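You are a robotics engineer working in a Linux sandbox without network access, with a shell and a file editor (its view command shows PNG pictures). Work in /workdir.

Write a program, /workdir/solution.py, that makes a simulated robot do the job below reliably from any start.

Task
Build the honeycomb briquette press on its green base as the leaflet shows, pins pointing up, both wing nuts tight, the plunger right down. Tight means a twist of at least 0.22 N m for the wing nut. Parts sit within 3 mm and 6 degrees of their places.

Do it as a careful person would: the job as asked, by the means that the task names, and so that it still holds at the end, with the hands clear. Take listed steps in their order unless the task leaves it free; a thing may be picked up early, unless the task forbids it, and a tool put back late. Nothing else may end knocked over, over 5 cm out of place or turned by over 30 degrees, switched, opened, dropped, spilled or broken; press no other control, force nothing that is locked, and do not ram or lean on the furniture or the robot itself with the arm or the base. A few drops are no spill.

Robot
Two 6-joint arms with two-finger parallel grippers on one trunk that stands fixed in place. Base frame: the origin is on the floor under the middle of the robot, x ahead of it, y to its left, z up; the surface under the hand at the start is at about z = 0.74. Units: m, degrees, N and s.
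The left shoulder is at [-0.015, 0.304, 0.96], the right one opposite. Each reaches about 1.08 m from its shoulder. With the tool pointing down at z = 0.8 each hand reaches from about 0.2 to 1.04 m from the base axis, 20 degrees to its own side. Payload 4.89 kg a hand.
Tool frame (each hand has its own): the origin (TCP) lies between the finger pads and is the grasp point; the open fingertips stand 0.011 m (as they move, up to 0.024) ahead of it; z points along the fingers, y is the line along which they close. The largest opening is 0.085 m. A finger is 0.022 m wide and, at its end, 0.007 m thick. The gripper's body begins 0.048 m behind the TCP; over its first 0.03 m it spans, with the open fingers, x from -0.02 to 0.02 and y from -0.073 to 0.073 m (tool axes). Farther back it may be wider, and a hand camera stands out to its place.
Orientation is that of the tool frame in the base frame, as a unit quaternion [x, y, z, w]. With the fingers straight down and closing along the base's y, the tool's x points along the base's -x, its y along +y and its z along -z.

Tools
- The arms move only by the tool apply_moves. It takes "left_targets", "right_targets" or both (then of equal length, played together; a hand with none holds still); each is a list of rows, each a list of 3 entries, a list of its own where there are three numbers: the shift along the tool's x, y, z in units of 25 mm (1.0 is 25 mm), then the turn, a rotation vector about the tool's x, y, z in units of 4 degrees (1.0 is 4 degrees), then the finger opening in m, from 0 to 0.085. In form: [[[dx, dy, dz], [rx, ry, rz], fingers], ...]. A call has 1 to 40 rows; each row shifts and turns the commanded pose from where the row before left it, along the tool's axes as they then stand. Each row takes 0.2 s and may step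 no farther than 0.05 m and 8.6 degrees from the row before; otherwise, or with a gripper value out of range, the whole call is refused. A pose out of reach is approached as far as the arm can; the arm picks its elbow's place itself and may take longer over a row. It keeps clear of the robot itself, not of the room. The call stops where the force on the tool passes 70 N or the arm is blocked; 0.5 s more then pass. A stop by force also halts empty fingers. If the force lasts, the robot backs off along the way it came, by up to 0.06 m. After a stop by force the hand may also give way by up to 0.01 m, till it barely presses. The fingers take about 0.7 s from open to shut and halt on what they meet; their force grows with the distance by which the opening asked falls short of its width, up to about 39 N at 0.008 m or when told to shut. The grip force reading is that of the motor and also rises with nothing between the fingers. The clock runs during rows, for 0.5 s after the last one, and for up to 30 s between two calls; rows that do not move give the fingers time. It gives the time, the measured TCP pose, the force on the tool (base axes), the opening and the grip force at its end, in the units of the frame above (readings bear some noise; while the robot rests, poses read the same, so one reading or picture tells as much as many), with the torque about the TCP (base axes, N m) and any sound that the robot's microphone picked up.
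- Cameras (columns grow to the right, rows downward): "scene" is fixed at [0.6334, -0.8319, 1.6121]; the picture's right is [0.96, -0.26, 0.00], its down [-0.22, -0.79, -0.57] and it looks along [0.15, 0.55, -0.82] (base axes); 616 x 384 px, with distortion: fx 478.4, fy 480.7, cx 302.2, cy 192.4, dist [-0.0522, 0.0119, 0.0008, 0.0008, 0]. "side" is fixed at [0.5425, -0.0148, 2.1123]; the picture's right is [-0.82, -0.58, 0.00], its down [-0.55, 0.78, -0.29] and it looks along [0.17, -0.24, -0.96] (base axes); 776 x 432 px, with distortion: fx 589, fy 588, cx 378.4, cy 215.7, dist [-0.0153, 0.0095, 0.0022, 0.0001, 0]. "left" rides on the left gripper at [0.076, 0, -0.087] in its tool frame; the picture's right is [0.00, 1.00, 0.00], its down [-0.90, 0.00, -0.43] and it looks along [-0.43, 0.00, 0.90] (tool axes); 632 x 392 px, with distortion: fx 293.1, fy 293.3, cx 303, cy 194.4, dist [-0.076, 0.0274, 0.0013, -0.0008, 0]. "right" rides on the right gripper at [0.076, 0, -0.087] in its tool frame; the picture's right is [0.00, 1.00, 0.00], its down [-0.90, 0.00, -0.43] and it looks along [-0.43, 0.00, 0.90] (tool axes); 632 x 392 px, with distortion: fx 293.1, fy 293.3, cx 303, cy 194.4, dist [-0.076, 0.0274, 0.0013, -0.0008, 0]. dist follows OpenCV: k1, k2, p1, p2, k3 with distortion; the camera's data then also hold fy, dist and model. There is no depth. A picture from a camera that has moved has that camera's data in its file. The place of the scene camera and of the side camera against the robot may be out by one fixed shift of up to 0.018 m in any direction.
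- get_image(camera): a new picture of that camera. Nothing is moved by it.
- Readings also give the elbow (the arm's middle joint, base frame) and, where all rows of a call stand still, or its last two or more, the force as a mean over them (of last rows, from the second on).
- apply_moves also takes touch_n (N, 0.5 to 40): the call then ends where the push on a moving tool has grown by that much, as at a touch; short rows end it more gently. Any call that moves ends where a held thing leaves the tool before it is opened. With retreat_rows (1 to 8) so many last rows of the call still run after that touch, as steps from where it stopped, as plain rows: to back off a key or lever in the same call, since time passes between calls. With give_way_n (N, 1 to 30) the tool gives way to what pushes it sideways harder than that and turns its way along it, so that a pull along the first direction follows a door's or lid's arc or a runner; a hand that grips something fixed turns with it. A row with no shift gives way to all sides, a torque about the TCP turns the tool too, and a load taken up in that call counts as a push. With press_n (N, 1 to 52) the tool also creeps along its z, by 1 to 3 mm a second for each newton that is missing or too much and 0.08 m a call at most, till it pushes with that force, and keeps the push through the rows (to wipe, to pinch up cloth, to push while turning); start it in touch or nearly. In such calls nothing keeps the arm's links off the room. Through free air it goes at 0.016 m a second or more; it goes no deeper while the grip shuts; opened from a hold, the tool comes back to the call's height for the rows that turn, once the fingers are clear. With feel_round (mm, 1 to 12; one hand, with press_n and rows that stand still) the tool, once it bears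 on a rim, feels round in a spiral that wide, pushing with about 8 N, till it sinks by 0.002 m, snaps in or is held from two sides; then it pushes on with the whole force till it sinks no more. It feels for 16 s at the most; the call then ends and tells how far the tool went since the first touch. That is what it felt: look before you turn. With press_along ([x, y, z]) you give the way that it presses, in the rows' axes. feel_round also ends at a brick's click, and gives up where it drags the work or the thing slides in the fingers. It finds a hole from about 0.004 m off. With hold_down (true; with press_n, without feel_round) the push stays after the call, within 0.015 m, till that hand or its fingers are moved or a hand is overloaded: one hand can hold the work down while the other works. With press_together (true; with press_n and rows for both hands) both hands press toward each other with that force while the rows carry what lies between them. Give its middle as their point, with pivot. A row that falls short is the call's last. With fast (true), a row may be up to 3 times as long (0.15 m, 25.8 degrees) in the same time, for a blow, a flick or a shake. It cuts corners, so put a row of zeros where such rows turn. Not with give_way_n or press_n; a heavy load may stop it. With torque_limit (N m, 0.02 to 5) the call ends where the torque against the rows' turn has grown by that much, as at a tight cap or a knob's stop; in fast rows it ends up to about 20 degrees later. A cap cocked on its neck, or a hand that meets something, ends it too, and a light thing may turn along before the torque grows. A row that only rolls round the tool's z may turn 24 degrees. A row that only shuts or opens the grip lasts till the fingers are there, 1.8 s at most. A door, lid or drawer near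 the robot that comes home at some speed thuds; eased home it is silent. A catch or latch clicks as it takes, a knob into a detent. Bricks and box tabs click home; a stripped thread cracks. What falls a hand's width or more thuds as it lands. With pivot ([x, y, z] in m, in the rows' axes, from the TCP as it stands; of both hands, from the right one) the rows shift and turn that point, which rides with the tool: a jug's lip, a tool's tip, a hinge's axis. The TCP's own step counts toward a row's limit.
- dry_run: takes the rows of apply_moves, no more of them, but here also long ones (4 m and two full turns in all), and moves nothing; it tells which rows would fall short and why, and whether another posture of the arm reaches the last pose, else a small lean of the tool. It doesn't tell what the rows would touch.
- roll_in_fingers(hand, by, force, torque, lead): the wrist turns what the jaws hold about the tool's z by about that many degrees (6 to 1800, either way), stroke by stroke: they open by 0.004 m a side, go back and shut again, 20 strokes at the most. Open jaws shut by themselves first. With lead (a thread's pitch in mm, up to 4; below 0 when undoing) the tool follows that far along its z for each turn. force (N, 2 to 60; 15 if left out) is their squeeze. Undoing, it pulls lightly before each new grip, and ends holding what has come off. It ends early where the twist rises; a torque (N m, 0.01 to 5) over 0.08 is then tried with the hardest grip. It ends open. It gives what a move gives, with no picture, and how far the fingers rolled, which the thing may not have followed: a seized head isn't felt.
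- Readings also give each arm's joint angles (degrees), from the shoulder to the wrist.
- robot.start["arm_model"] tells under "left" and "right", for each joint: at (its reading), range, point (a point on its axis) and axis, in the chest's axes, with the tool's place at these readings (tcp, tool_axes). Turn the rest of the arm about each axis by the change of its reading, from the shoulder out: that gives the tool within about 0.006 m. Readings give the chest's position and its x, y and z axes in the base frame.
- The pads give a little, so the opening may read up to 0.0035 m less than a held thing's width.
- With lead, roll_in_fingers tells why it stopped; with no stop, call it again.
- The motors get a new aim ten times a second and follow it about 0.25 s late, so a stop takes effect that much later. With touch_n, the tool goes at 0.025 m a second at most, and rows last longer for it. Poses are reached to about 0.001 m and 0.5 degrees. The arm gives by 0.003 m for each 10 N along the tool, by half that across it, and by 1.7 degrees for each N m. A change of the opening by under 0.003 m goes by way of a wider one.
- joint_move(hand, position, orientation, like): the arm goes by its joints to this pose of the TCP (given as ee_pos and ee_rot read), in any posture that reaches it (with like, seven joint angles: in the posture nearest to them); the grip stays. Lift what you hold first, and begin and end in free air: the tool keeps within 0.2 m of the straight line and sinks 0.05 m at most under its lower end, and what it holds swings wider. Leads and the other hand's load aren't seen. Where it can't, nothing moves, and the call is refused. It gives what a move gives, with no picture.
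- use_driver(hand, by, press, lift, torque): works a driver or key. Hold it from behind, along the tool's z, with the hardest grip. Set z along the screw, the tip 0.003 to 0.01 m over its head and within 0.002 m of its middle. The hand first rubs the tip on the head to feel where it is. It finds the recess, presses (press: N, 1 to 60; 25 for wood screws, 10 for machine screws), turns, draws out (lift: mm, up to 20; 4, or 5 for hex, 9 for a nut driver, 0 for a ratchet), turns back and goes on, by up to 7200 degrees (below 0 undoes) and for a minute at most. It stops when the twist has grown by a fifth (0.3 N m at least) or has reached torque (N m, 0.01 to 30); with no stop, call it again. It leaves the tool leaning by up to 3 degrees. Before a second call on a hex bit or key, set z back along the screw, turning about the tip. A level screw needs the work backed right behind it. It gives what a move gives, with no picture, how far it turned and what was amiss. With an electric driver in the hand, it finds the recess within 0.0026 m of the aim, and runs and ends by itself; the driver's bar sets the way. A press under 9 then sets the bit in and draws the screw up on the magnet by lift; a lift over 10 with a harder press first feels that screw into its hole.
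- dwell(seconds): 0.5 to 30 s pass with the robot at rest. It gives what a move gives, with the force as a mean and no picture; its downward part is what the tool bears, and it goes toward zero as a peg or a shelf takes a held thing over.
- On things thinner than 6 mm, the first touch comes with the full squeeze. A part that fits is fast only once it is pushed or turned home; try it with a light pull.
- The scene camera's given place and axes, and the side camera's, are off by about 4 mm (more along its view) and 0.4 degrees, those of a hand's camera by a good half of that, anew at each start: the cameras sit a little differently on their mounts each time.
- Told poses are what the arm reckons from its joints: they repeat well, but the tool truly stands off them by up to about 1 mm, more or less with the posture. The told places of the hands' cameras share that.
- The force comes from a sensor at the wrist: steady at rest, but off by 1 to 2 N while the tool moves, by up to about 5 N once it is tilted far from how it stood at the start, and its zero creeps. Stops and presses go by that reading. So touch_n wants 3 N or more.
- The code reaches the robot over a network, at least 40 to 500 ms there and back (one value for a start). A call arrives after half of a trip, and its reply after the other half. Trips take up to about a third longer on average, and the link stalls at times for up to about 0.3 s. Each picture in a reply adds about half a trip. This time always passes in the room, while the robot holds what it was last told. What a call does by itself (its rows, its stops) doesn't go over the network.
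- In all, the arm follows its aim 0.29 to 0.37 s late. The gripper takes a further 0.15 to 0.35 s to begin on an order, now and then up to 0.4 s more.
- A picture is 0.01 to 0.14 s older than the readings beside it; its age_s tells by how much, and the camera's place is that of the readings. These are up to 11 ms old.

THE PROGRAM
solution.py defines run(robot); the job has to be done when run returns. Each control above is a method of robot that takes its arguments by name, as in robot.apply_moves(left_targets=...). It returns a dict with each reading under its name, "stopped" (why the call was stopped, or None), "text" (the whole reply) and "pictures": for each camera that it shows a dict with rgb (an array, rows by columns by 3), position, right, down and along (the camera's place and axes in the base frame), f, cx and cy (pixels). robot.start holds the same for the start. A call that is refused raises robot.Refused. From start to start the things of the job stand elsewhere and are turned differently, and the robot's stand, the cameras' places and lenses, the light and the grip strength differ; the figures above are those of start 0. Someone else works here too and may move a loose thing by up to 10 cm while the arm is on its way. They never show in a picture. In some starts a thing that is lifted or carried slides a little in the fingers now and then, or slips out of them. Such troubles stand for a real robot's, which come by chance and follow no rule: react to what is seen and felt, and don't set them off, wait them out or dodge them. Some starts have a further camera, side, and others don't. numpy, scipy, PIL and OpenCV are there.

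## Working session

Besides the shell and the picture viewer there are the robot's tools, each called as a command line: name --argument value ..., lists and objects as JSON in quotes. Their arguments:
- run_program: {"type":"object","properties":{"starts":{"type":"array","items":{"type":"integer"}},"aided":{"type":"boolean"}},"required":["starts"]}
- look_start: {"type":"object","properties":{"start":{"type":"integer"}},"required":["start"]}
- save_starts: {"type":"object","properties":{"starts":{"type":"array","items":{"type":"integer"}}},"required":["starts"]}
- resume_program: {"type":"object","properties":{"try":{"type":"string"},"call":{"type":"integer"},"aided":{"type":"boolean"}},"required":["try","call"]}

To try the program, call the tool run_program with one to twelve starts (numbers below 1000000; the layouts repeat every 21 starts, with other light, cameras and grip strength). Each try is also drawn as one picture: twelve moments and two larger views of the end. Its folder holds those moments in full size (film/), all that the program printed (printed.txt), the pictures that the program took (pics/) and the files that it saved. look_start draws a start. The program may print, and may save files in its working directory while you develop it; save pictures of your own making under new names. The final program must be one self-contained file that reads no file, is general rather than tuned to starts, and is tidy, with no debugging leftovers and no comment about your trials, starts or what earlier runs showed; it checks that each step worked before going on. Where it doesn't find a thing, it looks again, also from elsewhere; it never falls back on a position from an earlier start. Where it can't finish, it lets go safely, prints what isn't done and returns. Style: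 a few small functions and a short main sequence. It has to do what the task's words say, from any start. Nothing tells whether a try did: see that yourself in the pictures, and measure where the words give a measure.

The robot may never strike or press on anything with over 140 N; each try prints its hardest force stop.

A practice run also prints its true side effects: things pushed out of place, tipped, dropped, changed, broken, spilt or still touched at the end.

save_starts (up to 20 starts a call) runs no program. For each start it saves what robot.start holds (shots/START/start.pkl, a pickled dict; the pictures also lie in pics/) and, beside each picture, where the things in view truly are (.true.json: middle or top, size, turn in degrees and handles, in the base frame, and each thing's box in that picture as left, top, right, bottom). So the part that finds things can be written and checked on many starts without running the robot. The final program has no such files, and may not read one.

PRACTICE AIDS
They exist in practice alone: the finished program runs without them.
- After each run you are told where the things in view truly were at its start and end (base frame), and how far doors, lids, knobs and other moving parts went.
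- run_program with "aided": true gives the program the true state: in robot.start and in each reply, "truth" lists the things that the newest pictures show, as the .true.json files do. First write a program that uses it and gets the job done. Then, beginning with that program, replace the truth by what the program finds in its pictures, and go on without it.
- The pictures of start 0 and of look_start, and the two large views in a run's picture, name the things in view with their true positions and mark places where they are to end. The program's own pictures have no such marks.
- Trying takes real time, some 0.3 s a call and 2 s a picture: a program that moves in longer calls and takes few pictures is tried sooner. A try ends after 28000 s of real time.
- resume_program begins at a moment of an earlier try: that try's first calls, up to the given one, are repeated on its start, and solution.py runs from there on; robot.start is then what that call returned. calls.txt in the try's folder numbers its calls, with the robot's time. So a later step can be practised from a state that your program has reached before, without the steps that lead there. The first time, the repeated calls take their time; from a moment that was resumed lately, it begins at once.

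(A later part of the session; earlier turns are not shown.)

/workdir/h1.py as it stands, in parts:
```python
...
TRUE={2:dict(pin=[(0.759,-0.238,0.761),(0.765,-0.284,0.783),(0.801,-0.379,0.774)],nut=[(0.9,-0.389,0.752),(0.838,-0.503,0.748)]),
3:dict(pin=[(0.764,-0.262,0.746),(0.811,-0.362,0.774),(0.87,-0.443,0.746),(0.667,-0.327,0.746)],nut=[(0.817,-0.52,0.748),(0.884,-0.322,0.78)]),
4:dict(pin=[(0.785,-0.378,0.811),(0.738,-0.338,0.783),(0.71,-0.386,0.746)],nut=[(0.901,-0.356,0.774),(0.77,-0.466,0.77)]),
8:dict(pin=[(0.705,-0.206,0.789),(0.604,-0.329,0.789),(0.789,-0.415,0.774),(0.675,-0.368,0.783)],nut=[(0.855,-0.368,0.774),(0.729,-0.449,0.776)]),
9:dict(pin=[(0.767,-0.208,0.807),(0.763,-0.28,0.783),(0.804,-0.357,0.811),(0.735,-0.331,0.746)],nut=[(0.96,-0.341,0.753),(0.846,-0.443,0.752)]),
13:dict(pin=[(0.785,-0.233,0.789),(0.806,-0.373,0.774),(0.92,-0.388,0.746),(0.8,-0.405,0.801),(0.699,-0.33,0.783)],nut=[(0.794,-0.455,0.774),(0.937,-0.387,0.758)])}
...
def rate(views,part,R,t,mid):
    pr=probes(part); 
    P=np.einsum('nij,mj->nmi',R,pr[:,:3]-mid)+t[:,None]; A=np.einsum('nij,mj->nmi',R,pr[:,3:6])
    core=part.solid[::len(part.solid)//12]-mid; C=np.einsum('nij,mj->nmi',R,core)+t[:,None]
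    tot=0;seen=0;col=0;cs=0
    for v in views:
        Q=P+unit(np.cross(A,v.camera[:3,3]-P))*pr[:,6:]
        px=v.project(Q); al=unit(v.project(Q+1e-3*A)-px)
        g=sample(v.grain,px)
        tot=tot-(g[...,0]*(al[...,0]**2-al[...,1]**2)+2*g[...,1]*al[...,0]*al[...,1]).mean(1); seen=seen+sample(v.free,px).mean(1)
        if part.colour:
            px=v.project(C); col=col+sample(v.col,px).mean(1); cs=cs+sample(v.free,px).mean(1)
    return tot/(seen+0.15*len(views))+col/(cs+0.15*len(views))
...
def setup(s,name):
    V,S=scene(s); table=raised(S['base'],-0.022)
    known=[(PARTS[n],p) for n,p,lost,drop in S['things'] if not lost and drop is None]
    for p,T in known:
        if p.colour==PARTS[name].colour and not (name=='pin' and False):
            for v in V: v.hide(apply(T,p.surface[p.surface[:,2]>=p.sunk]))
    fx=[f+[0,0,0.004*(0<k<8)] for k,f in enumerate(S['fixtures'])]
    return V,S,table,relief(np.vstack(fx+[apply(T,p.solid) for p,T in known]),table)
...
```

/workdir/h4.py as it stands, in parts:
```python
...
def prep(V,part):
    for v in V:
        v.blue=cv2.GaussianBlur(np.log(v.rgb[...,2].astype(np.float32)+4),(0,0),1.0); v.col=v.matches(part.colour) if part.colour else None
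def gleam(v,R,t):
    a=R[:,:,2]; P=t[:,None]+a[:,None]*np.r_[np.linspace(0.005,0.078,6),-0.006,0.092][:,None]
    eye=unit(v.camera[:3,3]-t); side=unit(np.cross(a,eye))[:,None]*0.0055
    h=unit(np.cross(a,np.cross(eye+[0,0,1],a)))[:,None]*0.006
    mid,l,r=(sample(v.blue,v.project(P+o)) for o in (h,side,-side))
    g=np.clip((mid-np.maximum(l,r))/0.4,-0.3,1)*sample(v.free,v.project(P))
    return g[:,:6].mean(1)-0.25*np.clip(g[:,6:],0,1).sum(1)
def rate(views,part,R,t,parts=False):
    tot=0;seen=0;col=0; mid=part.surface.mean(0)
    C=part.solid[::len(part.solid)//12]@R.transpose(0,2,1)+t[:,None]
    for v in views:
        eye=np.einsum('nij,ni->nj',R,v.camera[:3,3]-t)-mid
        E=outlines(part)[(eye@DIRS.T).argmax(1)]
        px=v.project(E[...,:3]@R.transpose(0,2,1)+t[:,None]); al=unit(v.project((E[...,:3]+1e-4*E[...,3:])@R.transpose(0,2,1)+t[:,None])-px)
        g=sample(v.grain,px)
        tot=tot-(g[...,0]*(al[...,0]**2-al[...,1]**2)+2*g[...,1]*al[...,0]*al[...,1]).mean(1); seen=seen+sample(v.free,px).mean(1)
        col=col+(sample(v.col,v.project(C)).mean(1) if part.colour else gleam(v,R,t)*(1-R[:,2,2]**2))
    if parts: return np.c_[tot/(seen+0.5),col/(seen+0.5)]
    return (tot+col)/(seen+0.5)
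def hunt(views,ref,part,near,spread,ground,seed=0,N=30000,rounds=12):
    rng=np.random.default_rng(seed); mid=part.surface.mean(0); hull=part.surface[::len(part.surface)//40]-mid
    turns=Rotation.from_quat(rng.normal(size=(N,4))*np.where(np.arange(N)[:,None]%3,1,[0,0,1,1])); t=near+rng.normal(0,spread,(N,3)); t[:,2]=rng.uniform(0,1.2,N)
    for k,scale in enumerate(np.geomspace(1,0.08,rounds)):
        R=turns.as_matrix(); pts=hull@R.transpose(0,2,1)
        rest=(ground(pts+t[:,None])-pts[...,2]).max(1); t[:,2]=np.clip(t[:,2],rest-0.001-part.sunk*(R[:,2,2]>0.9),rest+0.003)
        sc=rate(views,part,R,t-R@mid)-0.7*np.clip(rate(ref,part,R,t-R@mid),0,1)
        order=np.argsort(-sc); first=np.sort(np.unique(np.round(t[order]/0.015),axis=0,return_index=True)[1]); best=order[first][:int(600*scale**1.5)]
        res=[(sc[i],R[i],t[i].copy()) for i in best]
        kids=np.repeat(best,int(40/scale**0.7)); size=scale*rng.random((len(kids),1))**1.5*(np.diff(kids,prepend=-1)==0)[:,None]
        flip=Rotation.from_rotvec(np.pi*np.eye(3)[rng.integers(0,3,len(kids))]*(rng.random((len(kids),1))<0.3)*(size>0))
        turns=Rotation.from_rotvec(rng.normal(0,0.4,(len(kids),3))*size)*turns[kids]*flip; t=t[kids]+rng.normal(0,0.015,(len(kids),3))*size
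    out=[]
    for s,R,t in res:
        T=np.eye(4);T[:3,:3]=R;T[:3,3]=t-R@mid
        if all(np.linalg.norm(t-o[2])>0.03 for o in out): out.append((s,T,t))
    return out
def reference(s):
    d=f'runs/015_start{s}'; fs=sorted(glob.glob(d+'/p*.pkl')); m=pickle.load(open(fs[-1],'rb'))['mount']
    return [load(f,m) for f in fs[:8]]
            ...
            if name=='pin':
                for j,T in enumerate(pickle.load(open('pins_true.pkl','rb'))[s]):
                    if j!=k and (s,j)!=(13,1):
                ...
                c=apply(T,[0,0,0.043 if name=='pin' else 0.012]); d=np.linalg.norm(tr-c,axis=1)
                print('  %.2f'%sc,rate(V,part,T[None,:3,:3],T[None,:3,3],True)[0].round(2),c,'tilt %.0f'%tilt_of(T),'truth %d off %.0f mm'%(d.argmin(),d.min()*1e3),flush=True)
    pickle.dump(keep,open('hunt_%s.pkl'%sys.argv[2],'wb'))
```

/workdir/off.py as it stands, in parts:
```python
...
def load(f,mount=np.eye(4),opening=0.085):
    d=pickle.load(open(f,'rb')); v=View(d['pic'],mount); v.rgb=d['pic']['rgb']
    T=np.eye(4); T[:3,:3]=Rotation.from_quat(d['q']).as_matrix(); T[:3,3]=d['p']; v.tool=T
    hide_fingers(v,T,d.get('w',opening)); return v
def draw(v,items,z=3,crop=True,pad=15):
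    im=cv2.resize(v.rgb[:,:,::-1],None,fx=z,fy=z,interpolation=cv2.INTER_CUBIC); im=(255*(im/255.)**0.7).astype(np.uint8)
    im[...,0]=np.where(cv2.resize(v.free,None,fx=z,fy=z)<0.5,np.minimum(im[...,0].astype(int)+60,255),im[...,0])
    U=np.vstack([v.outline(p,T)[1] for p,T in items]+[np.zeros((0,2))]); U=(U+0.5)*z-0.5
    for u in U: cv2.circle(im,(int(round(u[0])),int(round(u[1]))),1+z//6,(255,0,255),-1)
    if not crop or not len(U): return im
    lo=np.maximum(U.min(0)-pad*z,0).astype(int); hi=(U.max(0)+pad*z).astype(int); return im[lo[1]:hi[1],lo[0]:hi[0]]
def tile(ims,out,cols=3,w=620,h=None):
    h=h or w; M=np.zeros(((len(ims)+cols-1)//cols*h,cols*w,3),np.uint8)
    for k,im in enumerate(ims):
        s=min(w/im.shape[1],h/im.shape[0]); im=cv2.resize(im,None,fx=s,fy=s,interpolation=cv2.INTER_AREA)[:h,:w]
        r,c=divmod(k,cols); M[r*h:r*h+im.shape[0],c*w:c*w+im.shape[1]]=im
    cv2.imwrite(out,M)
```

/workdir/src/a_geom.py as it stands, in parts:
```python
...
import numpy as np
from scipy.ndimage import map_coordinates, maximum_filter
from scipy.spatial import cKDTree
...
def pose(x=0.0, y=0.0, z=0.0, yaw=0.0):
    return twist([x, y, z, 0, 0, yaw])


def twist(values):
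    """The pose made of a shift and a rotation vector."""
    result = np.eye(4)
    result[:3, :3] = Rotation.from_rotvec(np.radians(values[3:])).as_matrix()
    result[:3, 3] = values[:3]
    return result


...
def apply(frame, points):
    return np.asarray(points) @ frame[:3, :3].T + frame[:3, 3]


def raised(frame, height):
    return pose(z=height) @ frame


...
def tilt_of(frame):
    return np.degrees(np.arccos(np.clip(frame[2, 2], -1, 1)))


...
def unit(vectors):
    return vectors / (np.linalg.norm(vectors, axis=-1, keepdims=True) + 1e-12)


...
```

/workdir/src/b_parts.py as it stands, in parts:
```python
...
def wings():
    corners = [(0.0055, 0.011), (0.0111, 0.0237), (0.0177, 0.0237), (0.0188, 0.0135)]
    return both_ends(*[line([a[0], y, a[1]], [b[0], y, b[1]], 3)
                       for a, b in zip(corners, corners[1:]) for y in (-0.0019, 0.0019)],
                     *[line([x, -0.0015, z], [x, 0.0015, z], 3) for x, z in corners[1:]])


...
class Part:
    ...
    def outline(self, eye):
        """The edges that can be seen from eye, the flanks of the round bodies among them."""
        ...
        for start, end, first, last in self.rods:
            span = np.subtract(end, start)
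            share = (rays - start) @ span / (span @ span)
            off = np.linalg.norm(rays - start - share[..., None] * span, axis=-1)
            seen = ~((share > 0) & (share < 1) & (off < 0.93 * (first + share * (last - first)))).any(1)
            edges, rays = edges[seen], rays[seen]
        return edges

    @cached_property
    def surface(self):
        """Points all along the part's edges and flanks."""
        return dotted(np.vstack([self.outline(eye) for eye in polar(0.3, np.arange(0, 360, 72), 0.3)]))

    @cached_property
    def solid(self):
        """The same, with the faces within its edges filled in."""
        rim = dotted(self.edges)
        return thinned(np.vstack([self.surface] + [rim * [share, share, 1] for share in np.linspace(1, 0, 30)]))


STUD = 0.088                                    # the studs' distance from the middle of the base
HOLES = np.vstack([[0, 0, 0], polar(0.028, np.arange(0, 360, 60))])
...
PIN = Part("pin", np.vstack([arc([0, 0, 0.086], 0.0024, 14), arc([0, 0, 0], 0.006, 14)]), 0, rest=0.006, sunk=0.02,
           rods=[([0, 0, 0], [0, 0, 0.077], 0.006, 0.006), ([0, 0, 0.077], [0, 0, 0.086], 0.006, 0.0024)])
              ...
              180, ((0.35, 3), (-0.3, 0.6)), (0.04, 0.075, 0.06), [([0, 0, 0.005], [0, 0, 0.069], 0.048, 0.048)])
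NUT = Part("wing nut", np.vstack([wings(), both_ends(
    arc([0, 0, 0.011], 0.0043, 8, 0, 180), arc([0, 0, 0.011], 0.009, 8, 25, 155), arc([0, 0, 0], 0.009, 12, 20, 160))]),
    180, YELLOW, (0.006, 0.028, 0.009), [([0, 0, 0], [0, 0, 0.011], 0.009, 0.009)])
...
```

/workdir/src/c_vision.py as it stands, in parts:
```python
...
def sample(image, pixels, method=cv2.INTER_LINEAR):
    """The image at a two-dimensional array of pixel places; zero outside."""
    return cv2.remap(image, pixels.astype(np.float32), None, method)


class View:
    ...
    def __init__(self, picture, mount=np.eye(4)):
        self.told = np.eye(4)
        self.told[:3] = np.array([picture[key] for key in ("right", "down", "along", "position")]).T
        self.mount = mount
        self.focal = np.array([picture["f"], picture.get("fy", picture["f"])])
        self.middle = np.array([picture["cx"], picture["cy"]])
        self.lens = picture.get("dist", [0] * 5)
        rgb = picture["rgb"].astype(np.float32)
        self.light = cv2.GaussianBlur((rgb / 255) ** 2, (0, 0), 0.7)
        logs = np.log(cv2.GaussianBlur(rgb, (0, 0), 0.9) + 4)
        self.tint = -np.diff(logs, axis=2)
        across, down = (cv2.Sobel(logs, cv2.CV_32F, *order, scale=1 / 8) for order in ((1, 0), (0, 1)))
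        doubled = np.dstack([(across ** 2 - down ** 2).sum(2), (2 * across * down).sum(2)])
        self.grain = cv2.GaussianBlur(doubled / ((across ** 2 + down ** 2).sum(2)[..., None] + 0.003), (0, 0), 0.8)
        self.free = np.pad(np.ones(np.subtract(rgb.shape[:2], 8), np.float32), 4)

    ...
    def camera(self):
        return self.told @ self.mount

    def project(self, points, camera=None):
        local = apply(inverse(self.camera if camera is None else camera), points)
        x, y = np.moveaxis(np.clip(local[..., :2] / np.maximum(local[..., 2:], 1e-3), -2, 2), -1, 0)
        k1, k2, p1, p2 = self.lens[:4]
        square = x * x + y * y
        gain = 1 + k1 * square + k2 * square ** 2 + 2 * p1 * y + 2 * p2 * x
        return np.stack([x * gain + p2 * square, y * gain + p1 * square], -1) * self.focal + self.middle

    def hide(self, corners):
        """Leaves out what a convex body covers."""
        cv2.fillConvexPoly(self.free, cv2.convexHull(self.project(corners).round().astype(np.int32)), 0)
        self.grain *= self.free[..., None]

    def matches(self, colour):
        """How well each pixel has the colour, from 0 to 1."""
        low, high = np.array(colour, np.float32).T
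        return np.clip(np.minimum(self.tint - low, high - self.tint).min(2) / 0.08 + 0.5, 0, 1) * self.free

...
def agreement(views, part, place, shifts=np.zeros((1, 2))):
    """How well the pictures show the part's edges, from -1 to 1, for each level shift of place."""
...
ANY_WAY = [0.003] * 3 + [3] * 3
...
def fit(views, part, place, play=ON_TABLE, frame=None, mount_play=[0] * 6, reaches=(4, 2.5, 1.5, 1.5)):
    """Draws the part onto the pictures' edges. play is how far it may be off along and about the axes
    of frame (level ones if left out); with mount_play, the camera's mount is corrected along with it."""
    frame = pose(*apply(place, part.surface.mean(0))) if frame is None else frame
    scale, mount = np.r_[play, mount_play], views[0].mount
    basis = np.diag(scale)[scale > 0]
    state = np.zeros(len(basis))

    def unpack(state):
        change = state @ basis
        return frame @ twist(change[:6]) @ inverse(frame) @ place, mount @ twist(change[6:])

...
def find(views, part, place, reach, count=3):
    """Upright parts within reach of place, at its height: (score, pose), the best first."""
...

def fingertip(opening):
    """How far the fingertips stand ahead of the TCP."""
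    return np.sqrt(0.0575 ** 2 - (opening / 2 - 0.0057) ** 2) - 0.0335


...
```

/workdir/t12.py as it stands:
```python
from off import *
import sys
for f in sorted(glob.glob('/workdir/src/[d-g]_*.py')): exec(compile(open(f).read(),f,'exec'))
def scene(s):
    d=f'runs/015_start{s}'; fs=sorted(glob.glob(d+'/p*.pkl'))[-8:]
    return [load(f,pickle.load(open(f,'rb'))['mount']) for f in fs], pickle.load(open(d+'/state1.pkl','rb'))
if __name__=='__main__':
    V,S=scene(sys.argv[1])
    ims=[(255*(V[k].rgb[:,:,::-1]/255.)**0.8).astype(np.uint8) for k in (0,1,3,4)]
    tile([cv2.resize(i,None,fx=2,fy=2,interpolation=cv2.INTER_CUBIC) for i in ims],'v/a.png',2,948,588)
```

```bash
cd /workdir && cat > h6.py <<'E'
from h4 import *
part=NUT; ims=[]
for s in map(int,sys.argv[2:]):
    V,S,table,ground=setup(s,'wing nut'); prep(V,part); tr=np.array(TRUE[s]['nut'])
    up=sorted([(sc,T) for rest in (0,0.022,0.028) for sc,T in find(V,NUT,raised(table,rest),0.25,4)],key=lambda r:-r[0])
    print('upright',s,[(round(sc,2),np.round(np.linalg.norm(tr-apply(T,[0,0,0.012]),axis=1).min()*1e3)) for sc,T in up[:6]])
    for k,c0 in enumerate(tr):
        t0=time.time(); out=hunt(V,[],part,c0+[0.02,-0.02,0],0.03,ground); print('==',s,k,c0,'%.1f s'%(time.time()-t0))
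        for sc,T,t in out[:3]:
            c=apply(T,[0,0,0.012]); d=np.linalg.norm(tr-c,axis=1); F=fit(V,part,T,ANY_WAY)
            print('  %.2f'%sc,rate(V,part,T[None,:3,:3],T[None,:3,3],True)[0].round(2),c,'tilt %.0f'%tilt_of(T),'truth %d off %.0f mm'%(d.argmin(),d.min()*1e3),'fit %.2f %.2f'%(agreement(V,part,T)[0],agreement(V,part,F)[0]),'tilt %.0f off %.0f'%(tilt_of(F),np.linalg.norm(tr-apply(F,[0,0,0.012]),axis=1).min()*1e3),flush=True)
        T=min((o[1] for o in out[:2]),key=lambda T:np.linalg.norm(T[:3,3]-c0)); T=fit(V,part,T,ANY_WAY)
        vs=sorted(V,key=lambda v:-len(v.outline(part,T)[0])/np.linalg.norm(v.camera[:3,3]-c0))
        for v in vs[:2]:
            im=draw(v,[(part,T)],z=6,pad=8); cv2.putText(im,f'{s}/{k}',(2,20),0,0.7,(0,255,255),2); ims.append(im)
tile(ims,sys.argv[1],6,300,260)
E
export OMP_NUM_THREADS=1 OPENBLAS_NUM_THREADS=1; (python3 h6.py v/b.png 2 3 4 > o1.txt 2>&1 & python3 h6.py v/c.png 8 9 13 > o2.txt 2>&1; wait); cat o1.txt o2.txt; python3 -c "
import cv2,numpy as np
cv2.imwrite('v/a.png',np.vstack([cv2.imread('v/b.png'),cv2.imread('v/c.png')]))"
```

```text
upright 2 [(np.float64(0.67), np.float64(1.0)), (np.float64(0.53), np.float64(7.0)), (np.float64(0.43), np.float64(29.0)), (np.float64(0.39), np.float64(23.0)), (np.float64(0.38), np.float64(36.0)), (np.float64(0.35), np.float64(29.0))]
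== 2 0 [ 0.9   -0.389  0.752] 7.2 s
  1.45 [0.21 1.24] [ 0.9747 -0.3444  0.7616] tilt 132 truth 0 off 87 mm fit 0.06 0.02 tilt 132 off 89
  1.37 [0.2  1.17] [ 0.9681 -0.3149  0.7622] tilt 15 truth 0 off 101 mm fit 0.11 0.02 tilt 15 off 102
== 2 1 [ 0.838 -0.503  0.748] 6.3 s
  1.08 [0.31 0.77] [ 0.8371 -0.5024  0.7466] tilt 94 truth 1 off 2 mm fit 0.33 0.36 tilt 90 off 1
  1.07 [0.25 0.82] [ 0.8985 -0.3897  0.7539] tilt 34 truth 0 off 2 mm fit 0.26 0.31 tilt 27 off 1
  0.79 [0.15 0.63] [ 0.9296 -0.6253  0.7581] tilt 41 truth 1 off 153 mm fit 0.08 0.08 tilt 42 off 155
upright 3 [(np.float64(0.63), np.float64(1.0)), (np.float64(0.58), np.float64(7.0)), (np.float64(0.58), np.float64(6.0)), (np.float64(0.41), np.float64(31.0)), (np.float64(0.36), np.float64(35.0)), (np.float64(0.31), np.float64(29.0))]
== 3 0 [ 0.817 -0.52   0.748] 7.1 s
  0.98 [0.21 0.77] [ 0.8169 -0.511   0.7554] tilt 5 truth 0 off 12 mm fit 0.19 0.20 tilt 5 off 11
  0.80 [0.14 0.66] [ 0.939  -0.6165  0.7592] tilt 25 truth 0 off 156 mm fit 0.14 0.14 tilt 29 off 157
== 3 1 [ 0.884 -0.322  0.78 ] 7.1 s
  1.41 [0.29 1.12] [ 0.9757 -0.3269  0.7587] tilt 115 truth 1 off 94 mm fit 0.26 0.26 tilt 116 off 96
upright 4 [(np.float64(0.69), np.float64(0.0)), (np.float64(0.62), np.float64(6.0)), (np.float64(0.49), np.float64(6.0)), (np.float64(0.45), np.float64(23.0)), (np.float64(0.45), np.float64(11.0)), (np.float64(0.38), np.float64(18.0))]
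== 4 0 [ 0.901 -0.356  0.774] 6.6 s
  1.45 [0.24 1.2 ] [ 0.9672 -0.3358  0.7692] tilt 112 truth 0 off 69 mm fit 0.10 0.01 tilt 112 off 71
  1.40 [0.31 1.1 ] [ 0.9809 -0.3681  0.7619] tilt 129 truth 0 off 82 mm fit 0.09 0.11 tilt 129 off 82
== 4 1 [ 0.77  -0.466  0.77 ] 6.7 s
  0.91 [0.09 0.82] [ 0.7745 -0.462   0.7767] tilt 55 truth 1 off 9 mm fit 0.08 0.08 tilt 53 off 10
  0.80 [0.09 0.71] [ 0.8971 -0.3571  0.7773] tilt 60 truth 0 off 5 mm fit 0.03 0.04 tilt 66 off 5
upright 8 [(np.float64(0.64), np.float64(0.0)), (np.float64(0.56), np.float64(7.0)), (np.float64(0.47), np.float64(7.0)), (np.float64(0.43), np.float64(9.0)), (np.float64(0.39), np.float64(22.0)), (np.float64(0.31), np.float64(28.0))]
== 8 0 [ 0.855 -0.368  0.774] 7.0 s
  1.34 [0.21 1.13] [ 0.9411 -0.3925  0.7656] tilt 10 truth 0 off 90 mm fit 0.05 0.01 tilt 10 off 91
  1.26 [0.3  0.97] [ 0.9693 -0.3577  0.7634] tilt 24 truth 0 off 115 mm fit 0.12 0.03 tilt 24 off 116
== 8 1 [ 0.729 -0.449  0.776] 6.4 s
  0.99 [0.25 0.74] [ 0.8537 -0.3687  0.7777] tilt 33 truth 0 off 4 mm fit 0.27 0.34 tilt 26 off 1
  0.95 [0.25 0.7 ] [ 0.7309 -0.4513  0.7859] tilt 92 truth 1 off 10 mm fit 0.22 0.24 tilt 94 off 10
upright 9 [(np.float64(0.63), np.float64(1.0)), (np.float64(0.37), np.float64(22.0)), (np.float64(0.36), np.float64(24.0)), (np.float64(0.33), np.float64(28.0)), (np.float64(0.32), np.float64(31.0)), (np.float64(0.32), np.float64(12.0))]
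== 9 0 [ 0.96  -0.341  0.753] 7.1 s
  1.62 [0.22 1.4 ] [ 0.974  -0.3355  0.7665] tilt 125 truth 0 off 20 mm fit 0.22 0.26 tilt 125 off 19
  1.37 [0.23 1.14] [ 0.9979 -0.3536  0.7616] tilt 121 truth 0 off 41 mm fit 0.08 0.15 tilt 121 off 41
  1.30 [0.18 1.12] [ 0.996  -0.3049  0.7583] tilt 128 truth 0 off 51 mm fit 0.05 0.00 tilt 127 off 53
== 9 1 [ 0.846 -0.443  0.752] 7.0 s
  1.59 [0.15 1.45] [ 0.9839 -0.336   0.7618] tilt 105 truth 0 off 26 mm fit 0.11 0.07 tilt 104 off 26
upright 13 [(np.float64(0.67), np.float64(0.0)), (np.float64(0.59), np.float64(6.0)), (np.float64(0.5), np.float64(6.0)), (np.float64(0.45), np.float64(22.0)), (np.float64(0.44), np.float64(20.0)), (np.float64(0.37), np.float64(26.0))]
== 13 0 [ 0.794 -0.455  0.774] 6.7 s
  1.07 [0.31 0.76] [ 0.9366 -0.387   0.7578] tilt 82 truth 1 off 0 mm fit 0.31 0.32 tilt 83 off 0
  1.05 [0.41 0.64] [ 0.7943 -0.4543  0.7759] tilt 4 truth 0 off 2 mm fit 0.42 0.46 tilt 1 off 0
== 13 1 [ 0.937 -0.387  0.758] 6.5 s
  1.52 [0.38 1.14] [ 0.9743 -0.3347  0.7596] tilt 122 truth 1 off 64 mm fit 0.27 0.27 tilt 124 off 64
  1.32 [0.08 1.24] [ 0.9646 -0.295   0.7651] tilt 92 truth 1 off 96 mm fit 0.06 0.02 tilt 92 off 97
```

View /workdir/v/a.png

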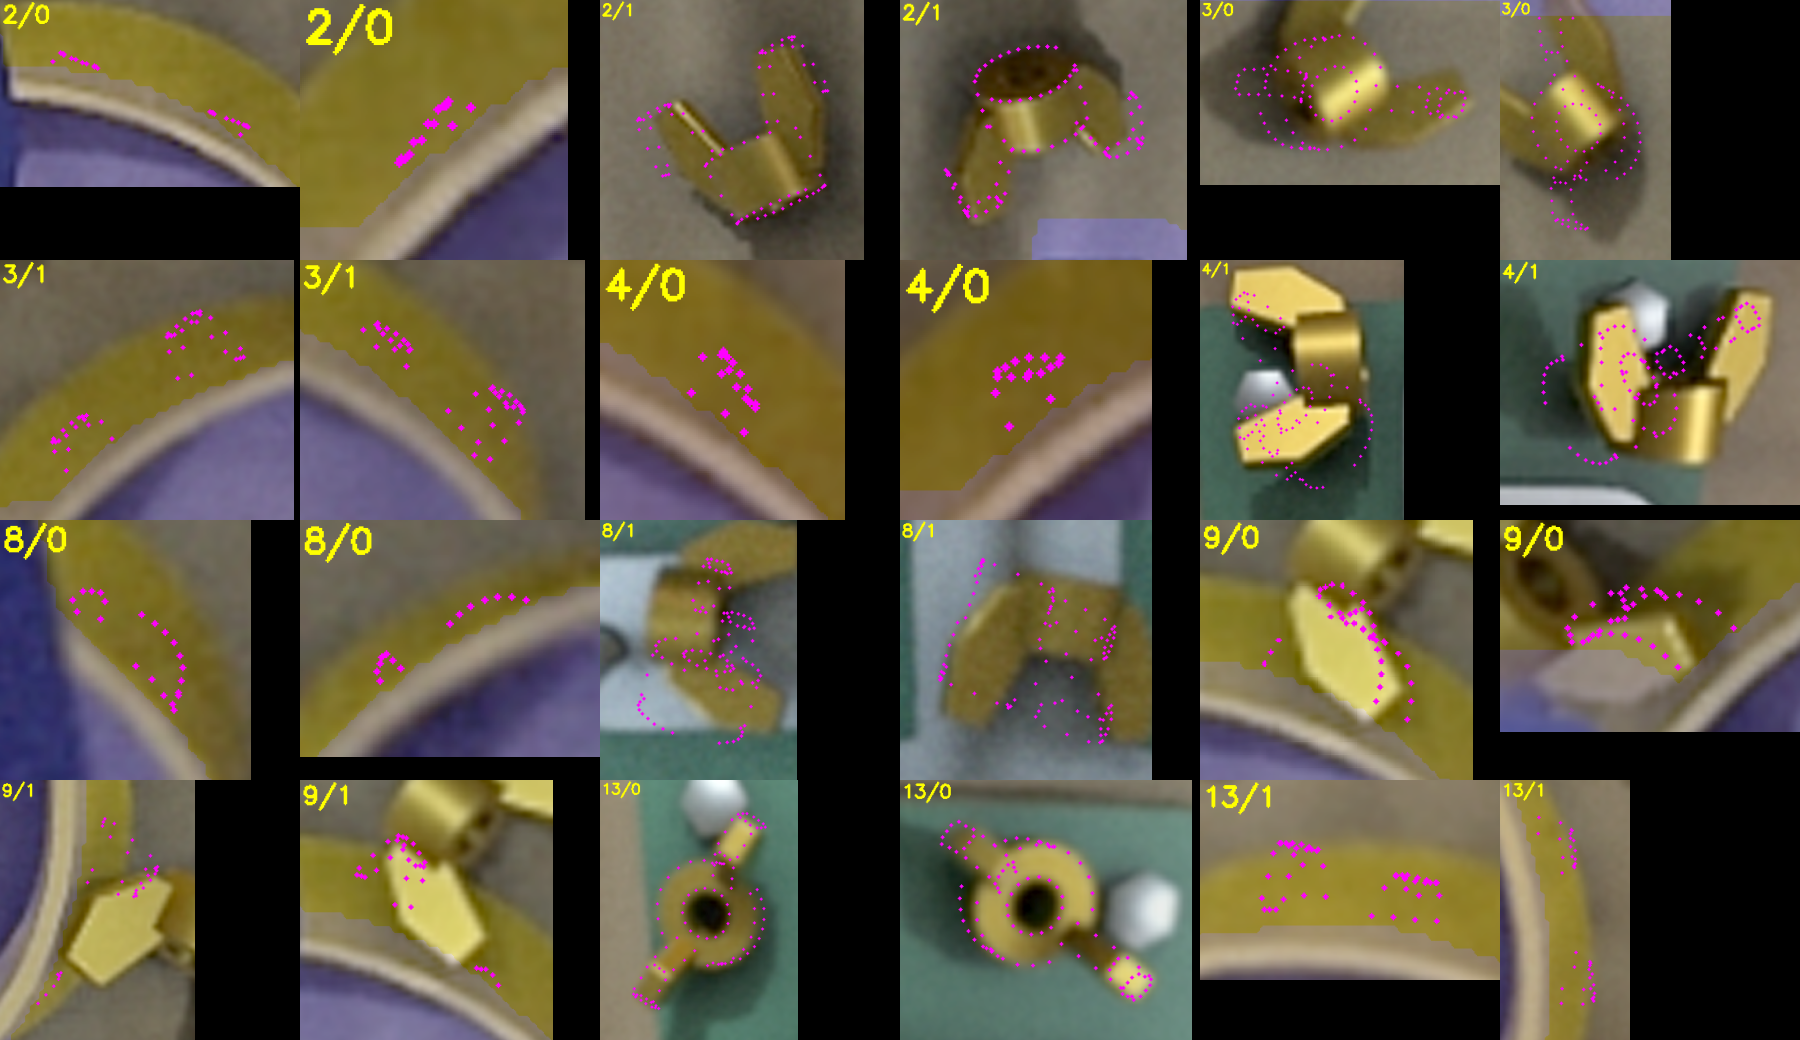

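```bash
cd /workdir && python3 - <<'E'
s=open('src/b_parts.py').read()
s=s.replace("corners = [(0.0055, 0.011), (0.0111, 0.0237), (0.0177, 0.0237), (0.0188, 0.0135)]","corners = [(0.0055, 0.011), (0.0111, 0.0237), (0.0177, 0.0237), (0.0188, 0.0135), (0.0132, 0.001)]").replace("for x, z in corners[1:]])","for x, z in corners[1:4]])")
open('src/b_parts.py','w').write(s)
s=open('h1.py').read()
s=s.replace("v.hide(apply(T,p.surface[p.surface[:,2]>=p.sunk]))","v.hide(apply(T,np.vstack([p.surface,p.surface*[1,1,0]])*[1.05,1.05,1]))")
open('h1.py','w').write(s)
s=open('h4.py').read()
s=s.replace("v.col=v.matches(part.colour) if part.colour else None","v.col=cv2.GaussianBlur(cv2.dilate(v.matches(part.colour),np.ones((3,3))),(0,0),1)*v.free if part.colour else None")
s=s.replace("sample(v.col,v.project(C)).mean(1)","sample(v.col,px).mean(1)").replace("    C=part.solid[::len(part.solid)//12]@R.transpose(0,2,1)+t[:,None]\n","")
s=s.replace("np.unique(np.round(t[order]/0.015),axis=0","np.unique(np.round(np.c_[t/0.02,1.5*R[:,:,2],1.5*abs(R[:,:,0])*bool(part.period)][order]),axis=0")
open('h4.py','w').write(s)
E
export OMP_NUM_THREADS=1 OPENBLAS_NUM_THREADS=1; (python3 h6.py v/b.png 2 3 4 > o1.txt 2>&1 & python3 h6.py v/c.png 8 9 13 > o2.txt 2>&1; wait); cat o1.txt o2.txt | sed 's/np.float64//g'; python3 -c "
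import cv2,numpy as np
cv2.imwrite('v/a.png',np.vstack([cv2.imread('v/b.png'),cv2.imread('v/c.png')]))"
```

```text
upright 2 [((0.67), (1.0)), ((0.42), (30.0)), ((0.4), (12.0)), ((0.38), (23.0)), ((0.34), (37.0)), ((0.34), (29.0))]
== 2 0 [ 0.9   -0.389  0.752] 6.7 s
  1.15 [0.38 0.77] [ 0.8999 -0.3901  0.7508] tilt 2 truth 0 off 2 mm fit 0.41 0.41 tilt 1 off 1
== 2 1 [ 0.838 -0.503  0.748] 6.7 s
  1.11 [0.35 0.76] [ 0.838  -0.5034  0.747 ] tilt 89 truth 1 off 1 mm fit 0.38 0.38 tilt 89 off 1
upright 3 [((0.63), (1.0)), ((0.59), (7.0)), ((0.57), (6.0)), ((0.41), (31.0)), ((0.34), (30.0)), ((0.28), (40.0))]
== 3 0 [ 0.817 -0.52   0.748] 6.6 s
  1.10 [0.43 0.67] [ 0.8185 -0.5191  0.7494] tilt 90 truth 0 off 2 mm fit 0.37 0.39 tilt 90 off 1
== 3 1 [ 0.884 -0.322  0.78 ] 6.3 s
  1.05 [0.34 0.72] [ 0.8855 -0.3222  0.7808] tilt 19 truth 1 off 2 mm fit 0.31 0.34 tilt 14 off 1
upright 4 [((0.68), (1.0)), ((0.61), (6.0)), ((0.49), (6.0)), ((0.45), (23.0)), ((0.41), (15.0)), ((0.38), (18.0))]
== 4 0 [ 0.901 -0.356  0.774] 6.2 s
  1.18 [0.43 0.74] [ 0.9015 -0.3561  0.7738] tilt 1 truth 0 off 1 mm fit 0.44 0.45 tilt 1 off 0
== 4 1 [ 0.77  -0.466  0.77 ] 6.1 s
  1.09 [0.32 0.78] [ 0.7709 -0.4665  0.7707] tilt 89 truth 1 off 1 mm fit 0.32 0.32 tilt 90 off 1
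upright 8 [((0.63), (0.0)), ((0.56), (6.0)), ((0.46), (7.0)), ((0.42), (9.0)), ((0.38), (22.0)), ((0.31), (28.0))]
== 8 0 [ 0.855 -0.368  0.774] 6.8 s
  1.07 [0.37 0.7 ] [ 0.8545 -0.3686  0.7764] tilt 29 truth 0 off 3 mm fit 0.32 0.36 tilt 21 off 2
== 8 1 [ 0.729 -0.449  0.776] 6.2 s
  1.00 [0.44 0.56] [ 0.729  -0.4483  0.7778] tilt 84 truth 1 off 2 mm fit 0.39 0.42 tilt 87 off 1
upright 9 [((0.63), (1.0)), ((0.37), (22.0)), ((0.34), (12.0)), ((0.32), (29.0)), ((0.32), (35.0)), ((0.27), (25.0))]
== 9 0 [ 0.96  -0.341  0.753] 7.3 s
  1.25 [0.48 0.78] [ 0.9635 -0.3408  0.7524] tilt 63 truth 0 off 4 mm fit 0.38 0.40 tilt 64 off 3
== 9 1 [ 0.846 -0.443  0.752] 7.1 s
  1.13 [0.39 0.74] [ 0.8467 -0.4439  0.7521] tilt 7 truth 1 off 1 mm fit 0.39 0.41 tilt 2 off 1
upright 13 [((0.65), (1.0)), ((0.58), (6.0)), ((0.52), (6.0)), ((0.44), (22.0)), ((0.44), (19.0)), ((0.37), (26.0))]
== 13 0 [ 0.794 -0.455  0.774] 6.9 s
  1.04 [0.38 0.66] [ 0.7936 -0.4556  0.774 ] tilt 5 truth 0 off 1 mm fit 0.42 0.42 tilt 1 off 0
== 13 1 [ 0.937 -0.387  0.758] 6.8 s
  1.06 [0.28 0.78] [ 0.9374 -0.3866  0.7579] tilt 77 truth 1 off 1 mm fit 0.29 0.32 tilt 79 off 1
```

View /workdir/v/a.png

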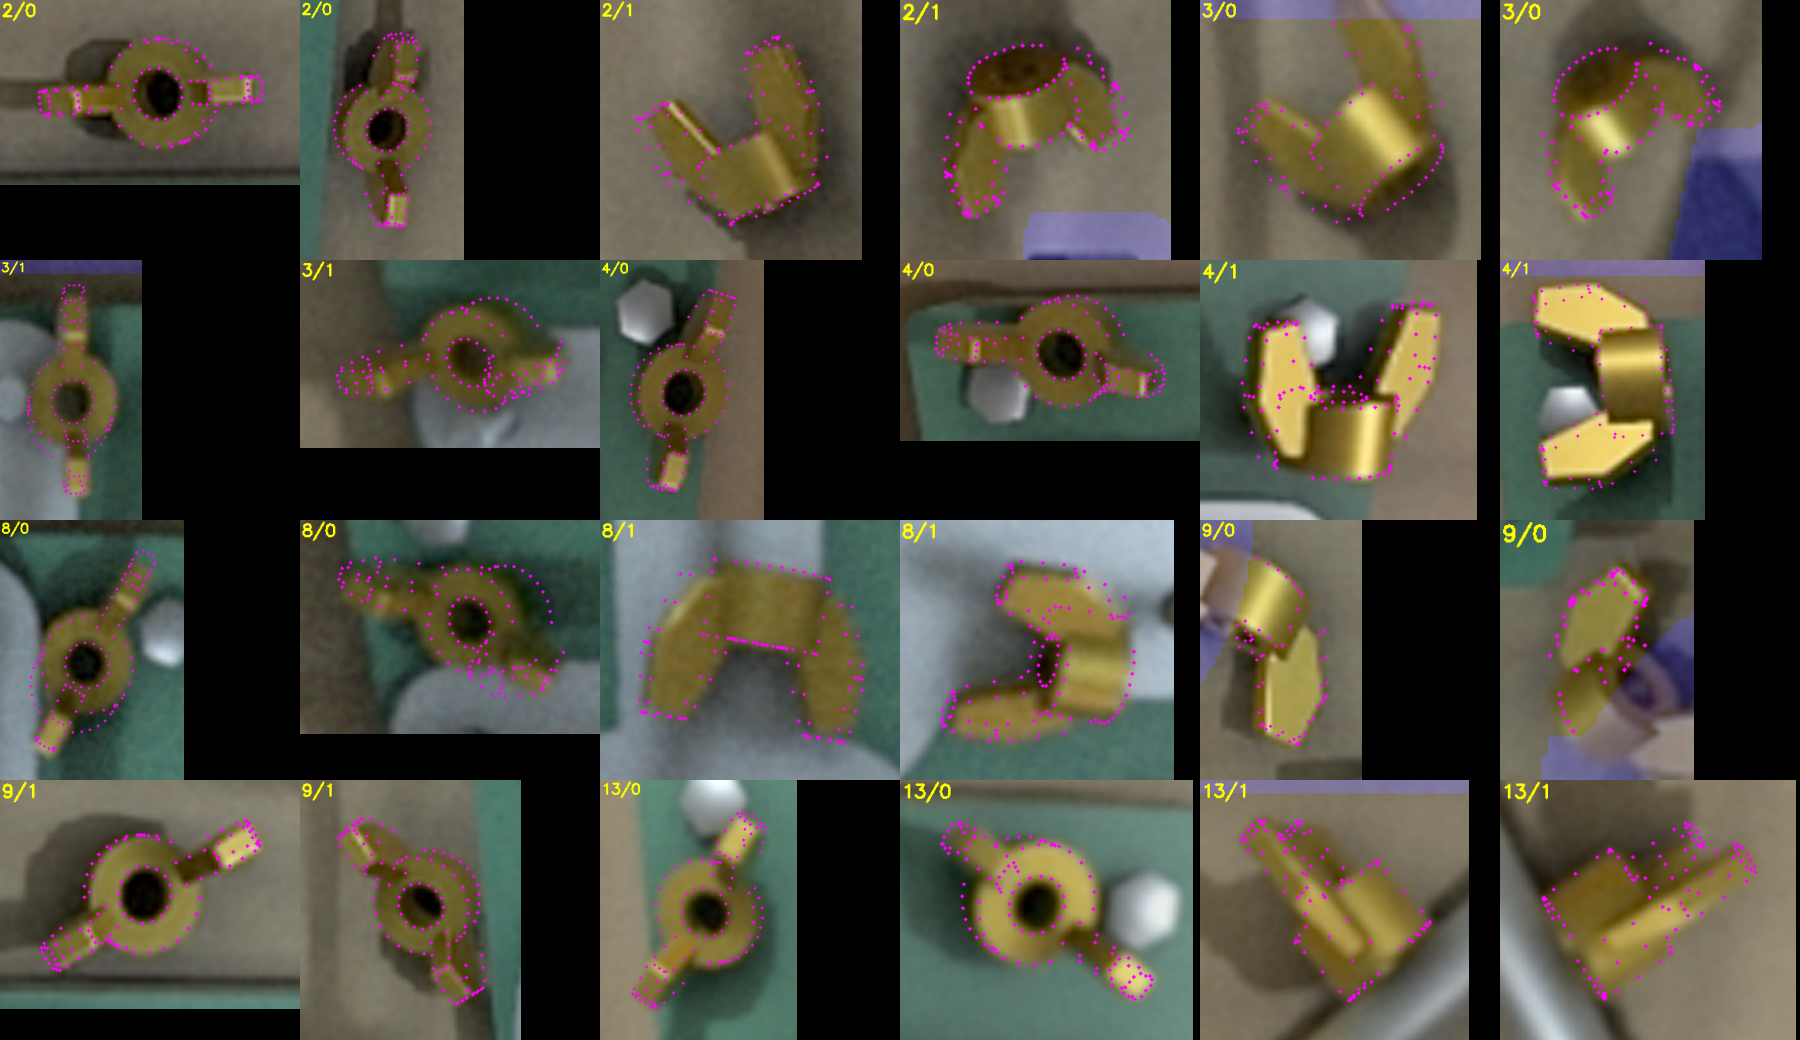

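```bash
cd /workdir && cp -r src src_v3 && python3 - <<'E'
def sub(f,a,b,n=1):
    s=open(f).read(); assert s.count(a)>=1,(f,a); open(f,'w').write(s.replace(a,b) if n==0 else s.replace(a,b,n))
A,B,C='src/a_geom.py','src/b_parts.py','src/c_vision.py'
sub(A,"from scipy.ndimage import map_coordinates, maximum_filter","from scipy.ndimage import grey_closing, grey_erosion, maximum_filter")
sub(A,'''def raised(frame''','''def apply_each(frames, points):
    return points @ frames[:, :3, :3].transpose(0, 2, 1) + frames[:, None, :3, 3]


def raised(frame''')
sub(B,'''    @cached_property
    def solid(self):''','''    @cached_property
    def middle(self):
        return self.surface.mean(0)

    @cached_property
    def outlines(self):
        """A few points of the outline as it is seen from each of the SIDES."""
        return np.array([edges[np.linspace(0, len(edges) - 1, 28).astype(int)]
                         for edges in map(self.outline, self.middle + 0.3 * SIDES)])

    @cached_property
    def solid(self):''')
sub(B,'''        """The same, with the faces within its edges filled in."""''','''        """The surface, with the faces within its edges filled in."""''')
sub(B,'''STUD = 0.088 ''','''SIDES = unit(np.random.default_rng(0).normal(size=(400, 3)))
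STUD = 0.088 ''')
sub(C,"frame = pose(*apply(place, part.surface.mean(0))) if","frame = pose(*apply(place, part.middle)) if")
sub(C,'''        self.tint = -np.diff(logs, axis=2)
''','''        self.tint, self.blue = -np.diff(logs, axis=2), logs[..., 2].copy()
''')
sub(C,'''def fingertip(opening):''','''def gleam(view, places):
    """How well a bright streak runs the length of a pin, and no farther, at each of the places."""
    feet, axes = places[:, None, :3, 3], places[:, None, :3, 2]
    points, eye = feet + axes * np.r_[-0.006, np.linspace(0.005, 0.078, 6), 0.092][:, None], unit(view.camera[:3, 3] - feet)
    side, top = unit(np.cross(axes, eye)), unit(np.cross(axes, np.cross(eye + [0, 0, 1], axes)))
    bright, *flanks = (sample(view.blue, view.project(points + 0.0057 * out)) for out in (top, side, -side))
    streak = np.clip((bright - np.max(flanks, axis=0)) / 0.4, -0.3, 1) * sample(view.free, view.project(points))
    return streak[:, 1:-1].mean(1) - np.clip(streak[:, [0, -1]], 0, 1).mean(1) / 2


def likeness(views, part, places):
    """A quick score up to 1 for each of many poses: by the part's edges and its colour, or a lying pin's gleam."""
    total, seen, standing = np.zeros(len(places)), 0.5, places[:, 2, 2] ** 2
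    for view in views:
        eyes = np.einsum("nij,ni->nj", places[:, :3, :3], view.camera[:3, 3] - places[:, :3, 3]) - part.middle
        edges = part.outlines[(eyes @ SIDES.T).argmax(1)]
        pixels, ahead = (view.project(apply_each(places, edges[..., :3] + step * edges[..., 3:])) for step in (0, 1e-4))
        x, y = np.moveaxis(unit(ahead - pixels), -1, 0)
        edged = (sample(view.grain, pixels) * np.dstack([y * y - x * x, -2 * x * y])).sum(2).mean(1)
        if part.colour:
            colour = cv2.GaussianBlur(cv2.dilate(view.matches(part.colour), None), (0, 0), 1) * view.free
            total += edged + sample(colour, pixels).mean(1)
        else:
            total += edged * (1 + standing) + gleam(view, places) * (1 - standing)
        seen += sample(view.free, pixels).mean(1)
    return total / seen / 2


def hunt(score, part, near, spread, ground):
    """The best pose of a part that rests on the ground in any way. Random poses are bred by their score."""
    rng, count = np.random.default_rng(0), 30000
    turns = Rotation.from_quat(rng.normal(size=(count, 4)) * np.where(np.arange(count)[:, None] % 4, 1, [0, 0, 1, 1]))
    middles, hull = rng.normal(near, spread, (count, 3)), part.surface[::len(part.surface) // 40] - part.middle
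    for scale in np.geomspace(1, 0.06, 14):
        places = np.tile(np.eye(4), (len(middles), 1, 1))
        places[:, :3, :3], places[:, :2, 3] = turns.as_matrix(), middles[:, :2]
        points = apply_each(places, hull)
        rest, steep = (ground(points) - points[..., 2]).max(1), places[:, 2, 2] > 0.9
        middles[:, 2] = np.clip(middles[:, 2], rest - 0.001 - part.sunk * steep, rest + 0.003)
        places[:, :3, 3] = middles - turns.apply(part.middle)
        order = np.argsort(-score(places))
        kinds = np.c_[middles / 0.02, 1.5 * places[:, :3, 2], 1.5 * abs(places[:, :3, 0]) * bool(part.period)].round()
        best = order[np.sort(np.unique(kinds[order], axis=0, return_index=True)[1])][:int(600 * scale ** 1.5)]
        young = np.repeat(best, int(40 / scale ** 0.7))
        size = scale * rng.random((len(young), 1)) ** 1.5 * (np.diff(young, prepend=-1) == 0)[:, None]
        flips = np.pi * np.eye(10, 3)[rng.integers(0, 10, len(young))] * (size > 0)
        turns = Rotation.from_rotvec(rng.normal(0, 0.4 * size, flips.shape)) * turns[young] * Rotation.from_rotvec(flips)
        middles = rng.normal(middles[young], 0.015 * size)
    return places[order[0]]


def fingertip(opening):''')
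E
cat > h7.py <<'E'
from h1 import *
exec(open('src/c_vision.py').read())
def reference(s):
    d=f'runs/015_start{s}'; fs=sorted(glob.glob(d+'/p*.pkl')); m=pickle.load(open(fs[-1],'rb'))['mount']
    return [load(f,m) for f in fs[:8]]
ims=[]
for s in map(int,sys.argv[2:]):
    ref=reference(s)
    for k,c0 in enumerate(np.array(TRUE[s]['pin'])):
        if c0[2]>0.78: continue
        V,S,table,ground=setup(s,'pin')
        for j,T in enumerate(pickle.load(open('pins_true.pkl','rb'))[s]):
            if j!=k and (s,j)!=(13,1):
                for v in V: v.hide(apply(T,PIN.surface))
        t0=time.time(); sc=lambda P: likeness(V,PIN,P)-0.7*np.clip(likeness(ref,PIN,P),0,1)
        T=hunt(sc,PIN,c0+[0.02,-0.02,0],0.04,ground); c=apply(T,[0,0,0.043])
        flip=np.array([T@pose(z=0.043+d)@twist([0,0,0,180,0,0])@pose(z=-0.043) for d in np.arange(-0.012,0.0121,0.001)])
        same=np.array([T@pose(z=d) for d in np.arange(-0.012,0.0121,0.001)])
        print(s,k,'%.0f s'%(time.time()-t0),'%.2f'%sc(T[None])[0],'off %.0f'%(np.linalg.norm(c-c0)*1e3),'tilt %.0f'%tilt_of(T),'flip %.2f'%sc(flip).max(),'agr %.2f flip %.2f'%(max(agreement(V,PIN,x)[0] for x in same),max(agreement(V,PIN,x)[0] for x in flip)),flush=True)
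        pickle.dump(T,open(f'v/hunt_{s}_{k}.pkl','wb'))
        vs=sorted(V,key=lambda v:-len(v.outline(PIN,T)[0])/np.linalg.norm(v.camera[:3,3]-c0))
        im=draw(vs[0],[(PIN,T)],z=6,pad=8); cv2.putText(im,f'{s}/{k}',(2,40),0,1.4,(0,255,255),3); ims.append(im)
tile(ims,sys.argv[1],4,460,400)
E
export OMP_NUM_THREADS=1 OPENBLAS_NUM_THREADS=1; (python3 h7.py v/b.png 2 3 > o1.txt 2>&1 & python3 h7.py v/c.png 4 8 9 13 > o2.txt 2>&1; wait); cat o1.txt o2.txt; python3 -c "
import cv2,numpy as np
cv2.imwrite('v/a.png',np.vstack([cv2.imread('v/b.png'),cv2.imread('v/c.png')]))"
```

```text
2 0 20 s 0.61 off 2 tilt 107 flip 0.57 agr 0.49 flip 0.43
2 2 21 s 0.51 off 3 tilt 91 flip 0.49 agr 0.29 flip 0.26
3 0 22 s 0.70 off 3 tilt 87 flip 0.66 agr 0.58 flip 0.47
3 1 20 s 0.63 off 3 tilt 89 flip 0.59 agr 0.41 flip 0.47
3 2 20 s 0.76 off 2 tilt 93 flip 0.73 agr 0.60 flip 0.56
3 3 20 s 0.75 off 8 tilt 80 flip 0.72 agr 0.57 flip 0.60
4 2 20 s 0.69 off 1 tilt 88 flip 0.66 agr 0.39 flip 0.40
8 2 21 s 0.52 off 3 tilt 89 flip 0.46 agr 0.31 flip 0.30
9 3 21 s 0.81 off 4 tilt 87 flip 0.76 agr 0.70 flip 0.59
13 1 20 s 0.52 off 3 tilt 96 flip 0.48 agr 0.39 flip 0.38
13 2 20 s 0.65 off 5 tilt 90 flip 0.63 agr 0.50 flip 0.41
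```

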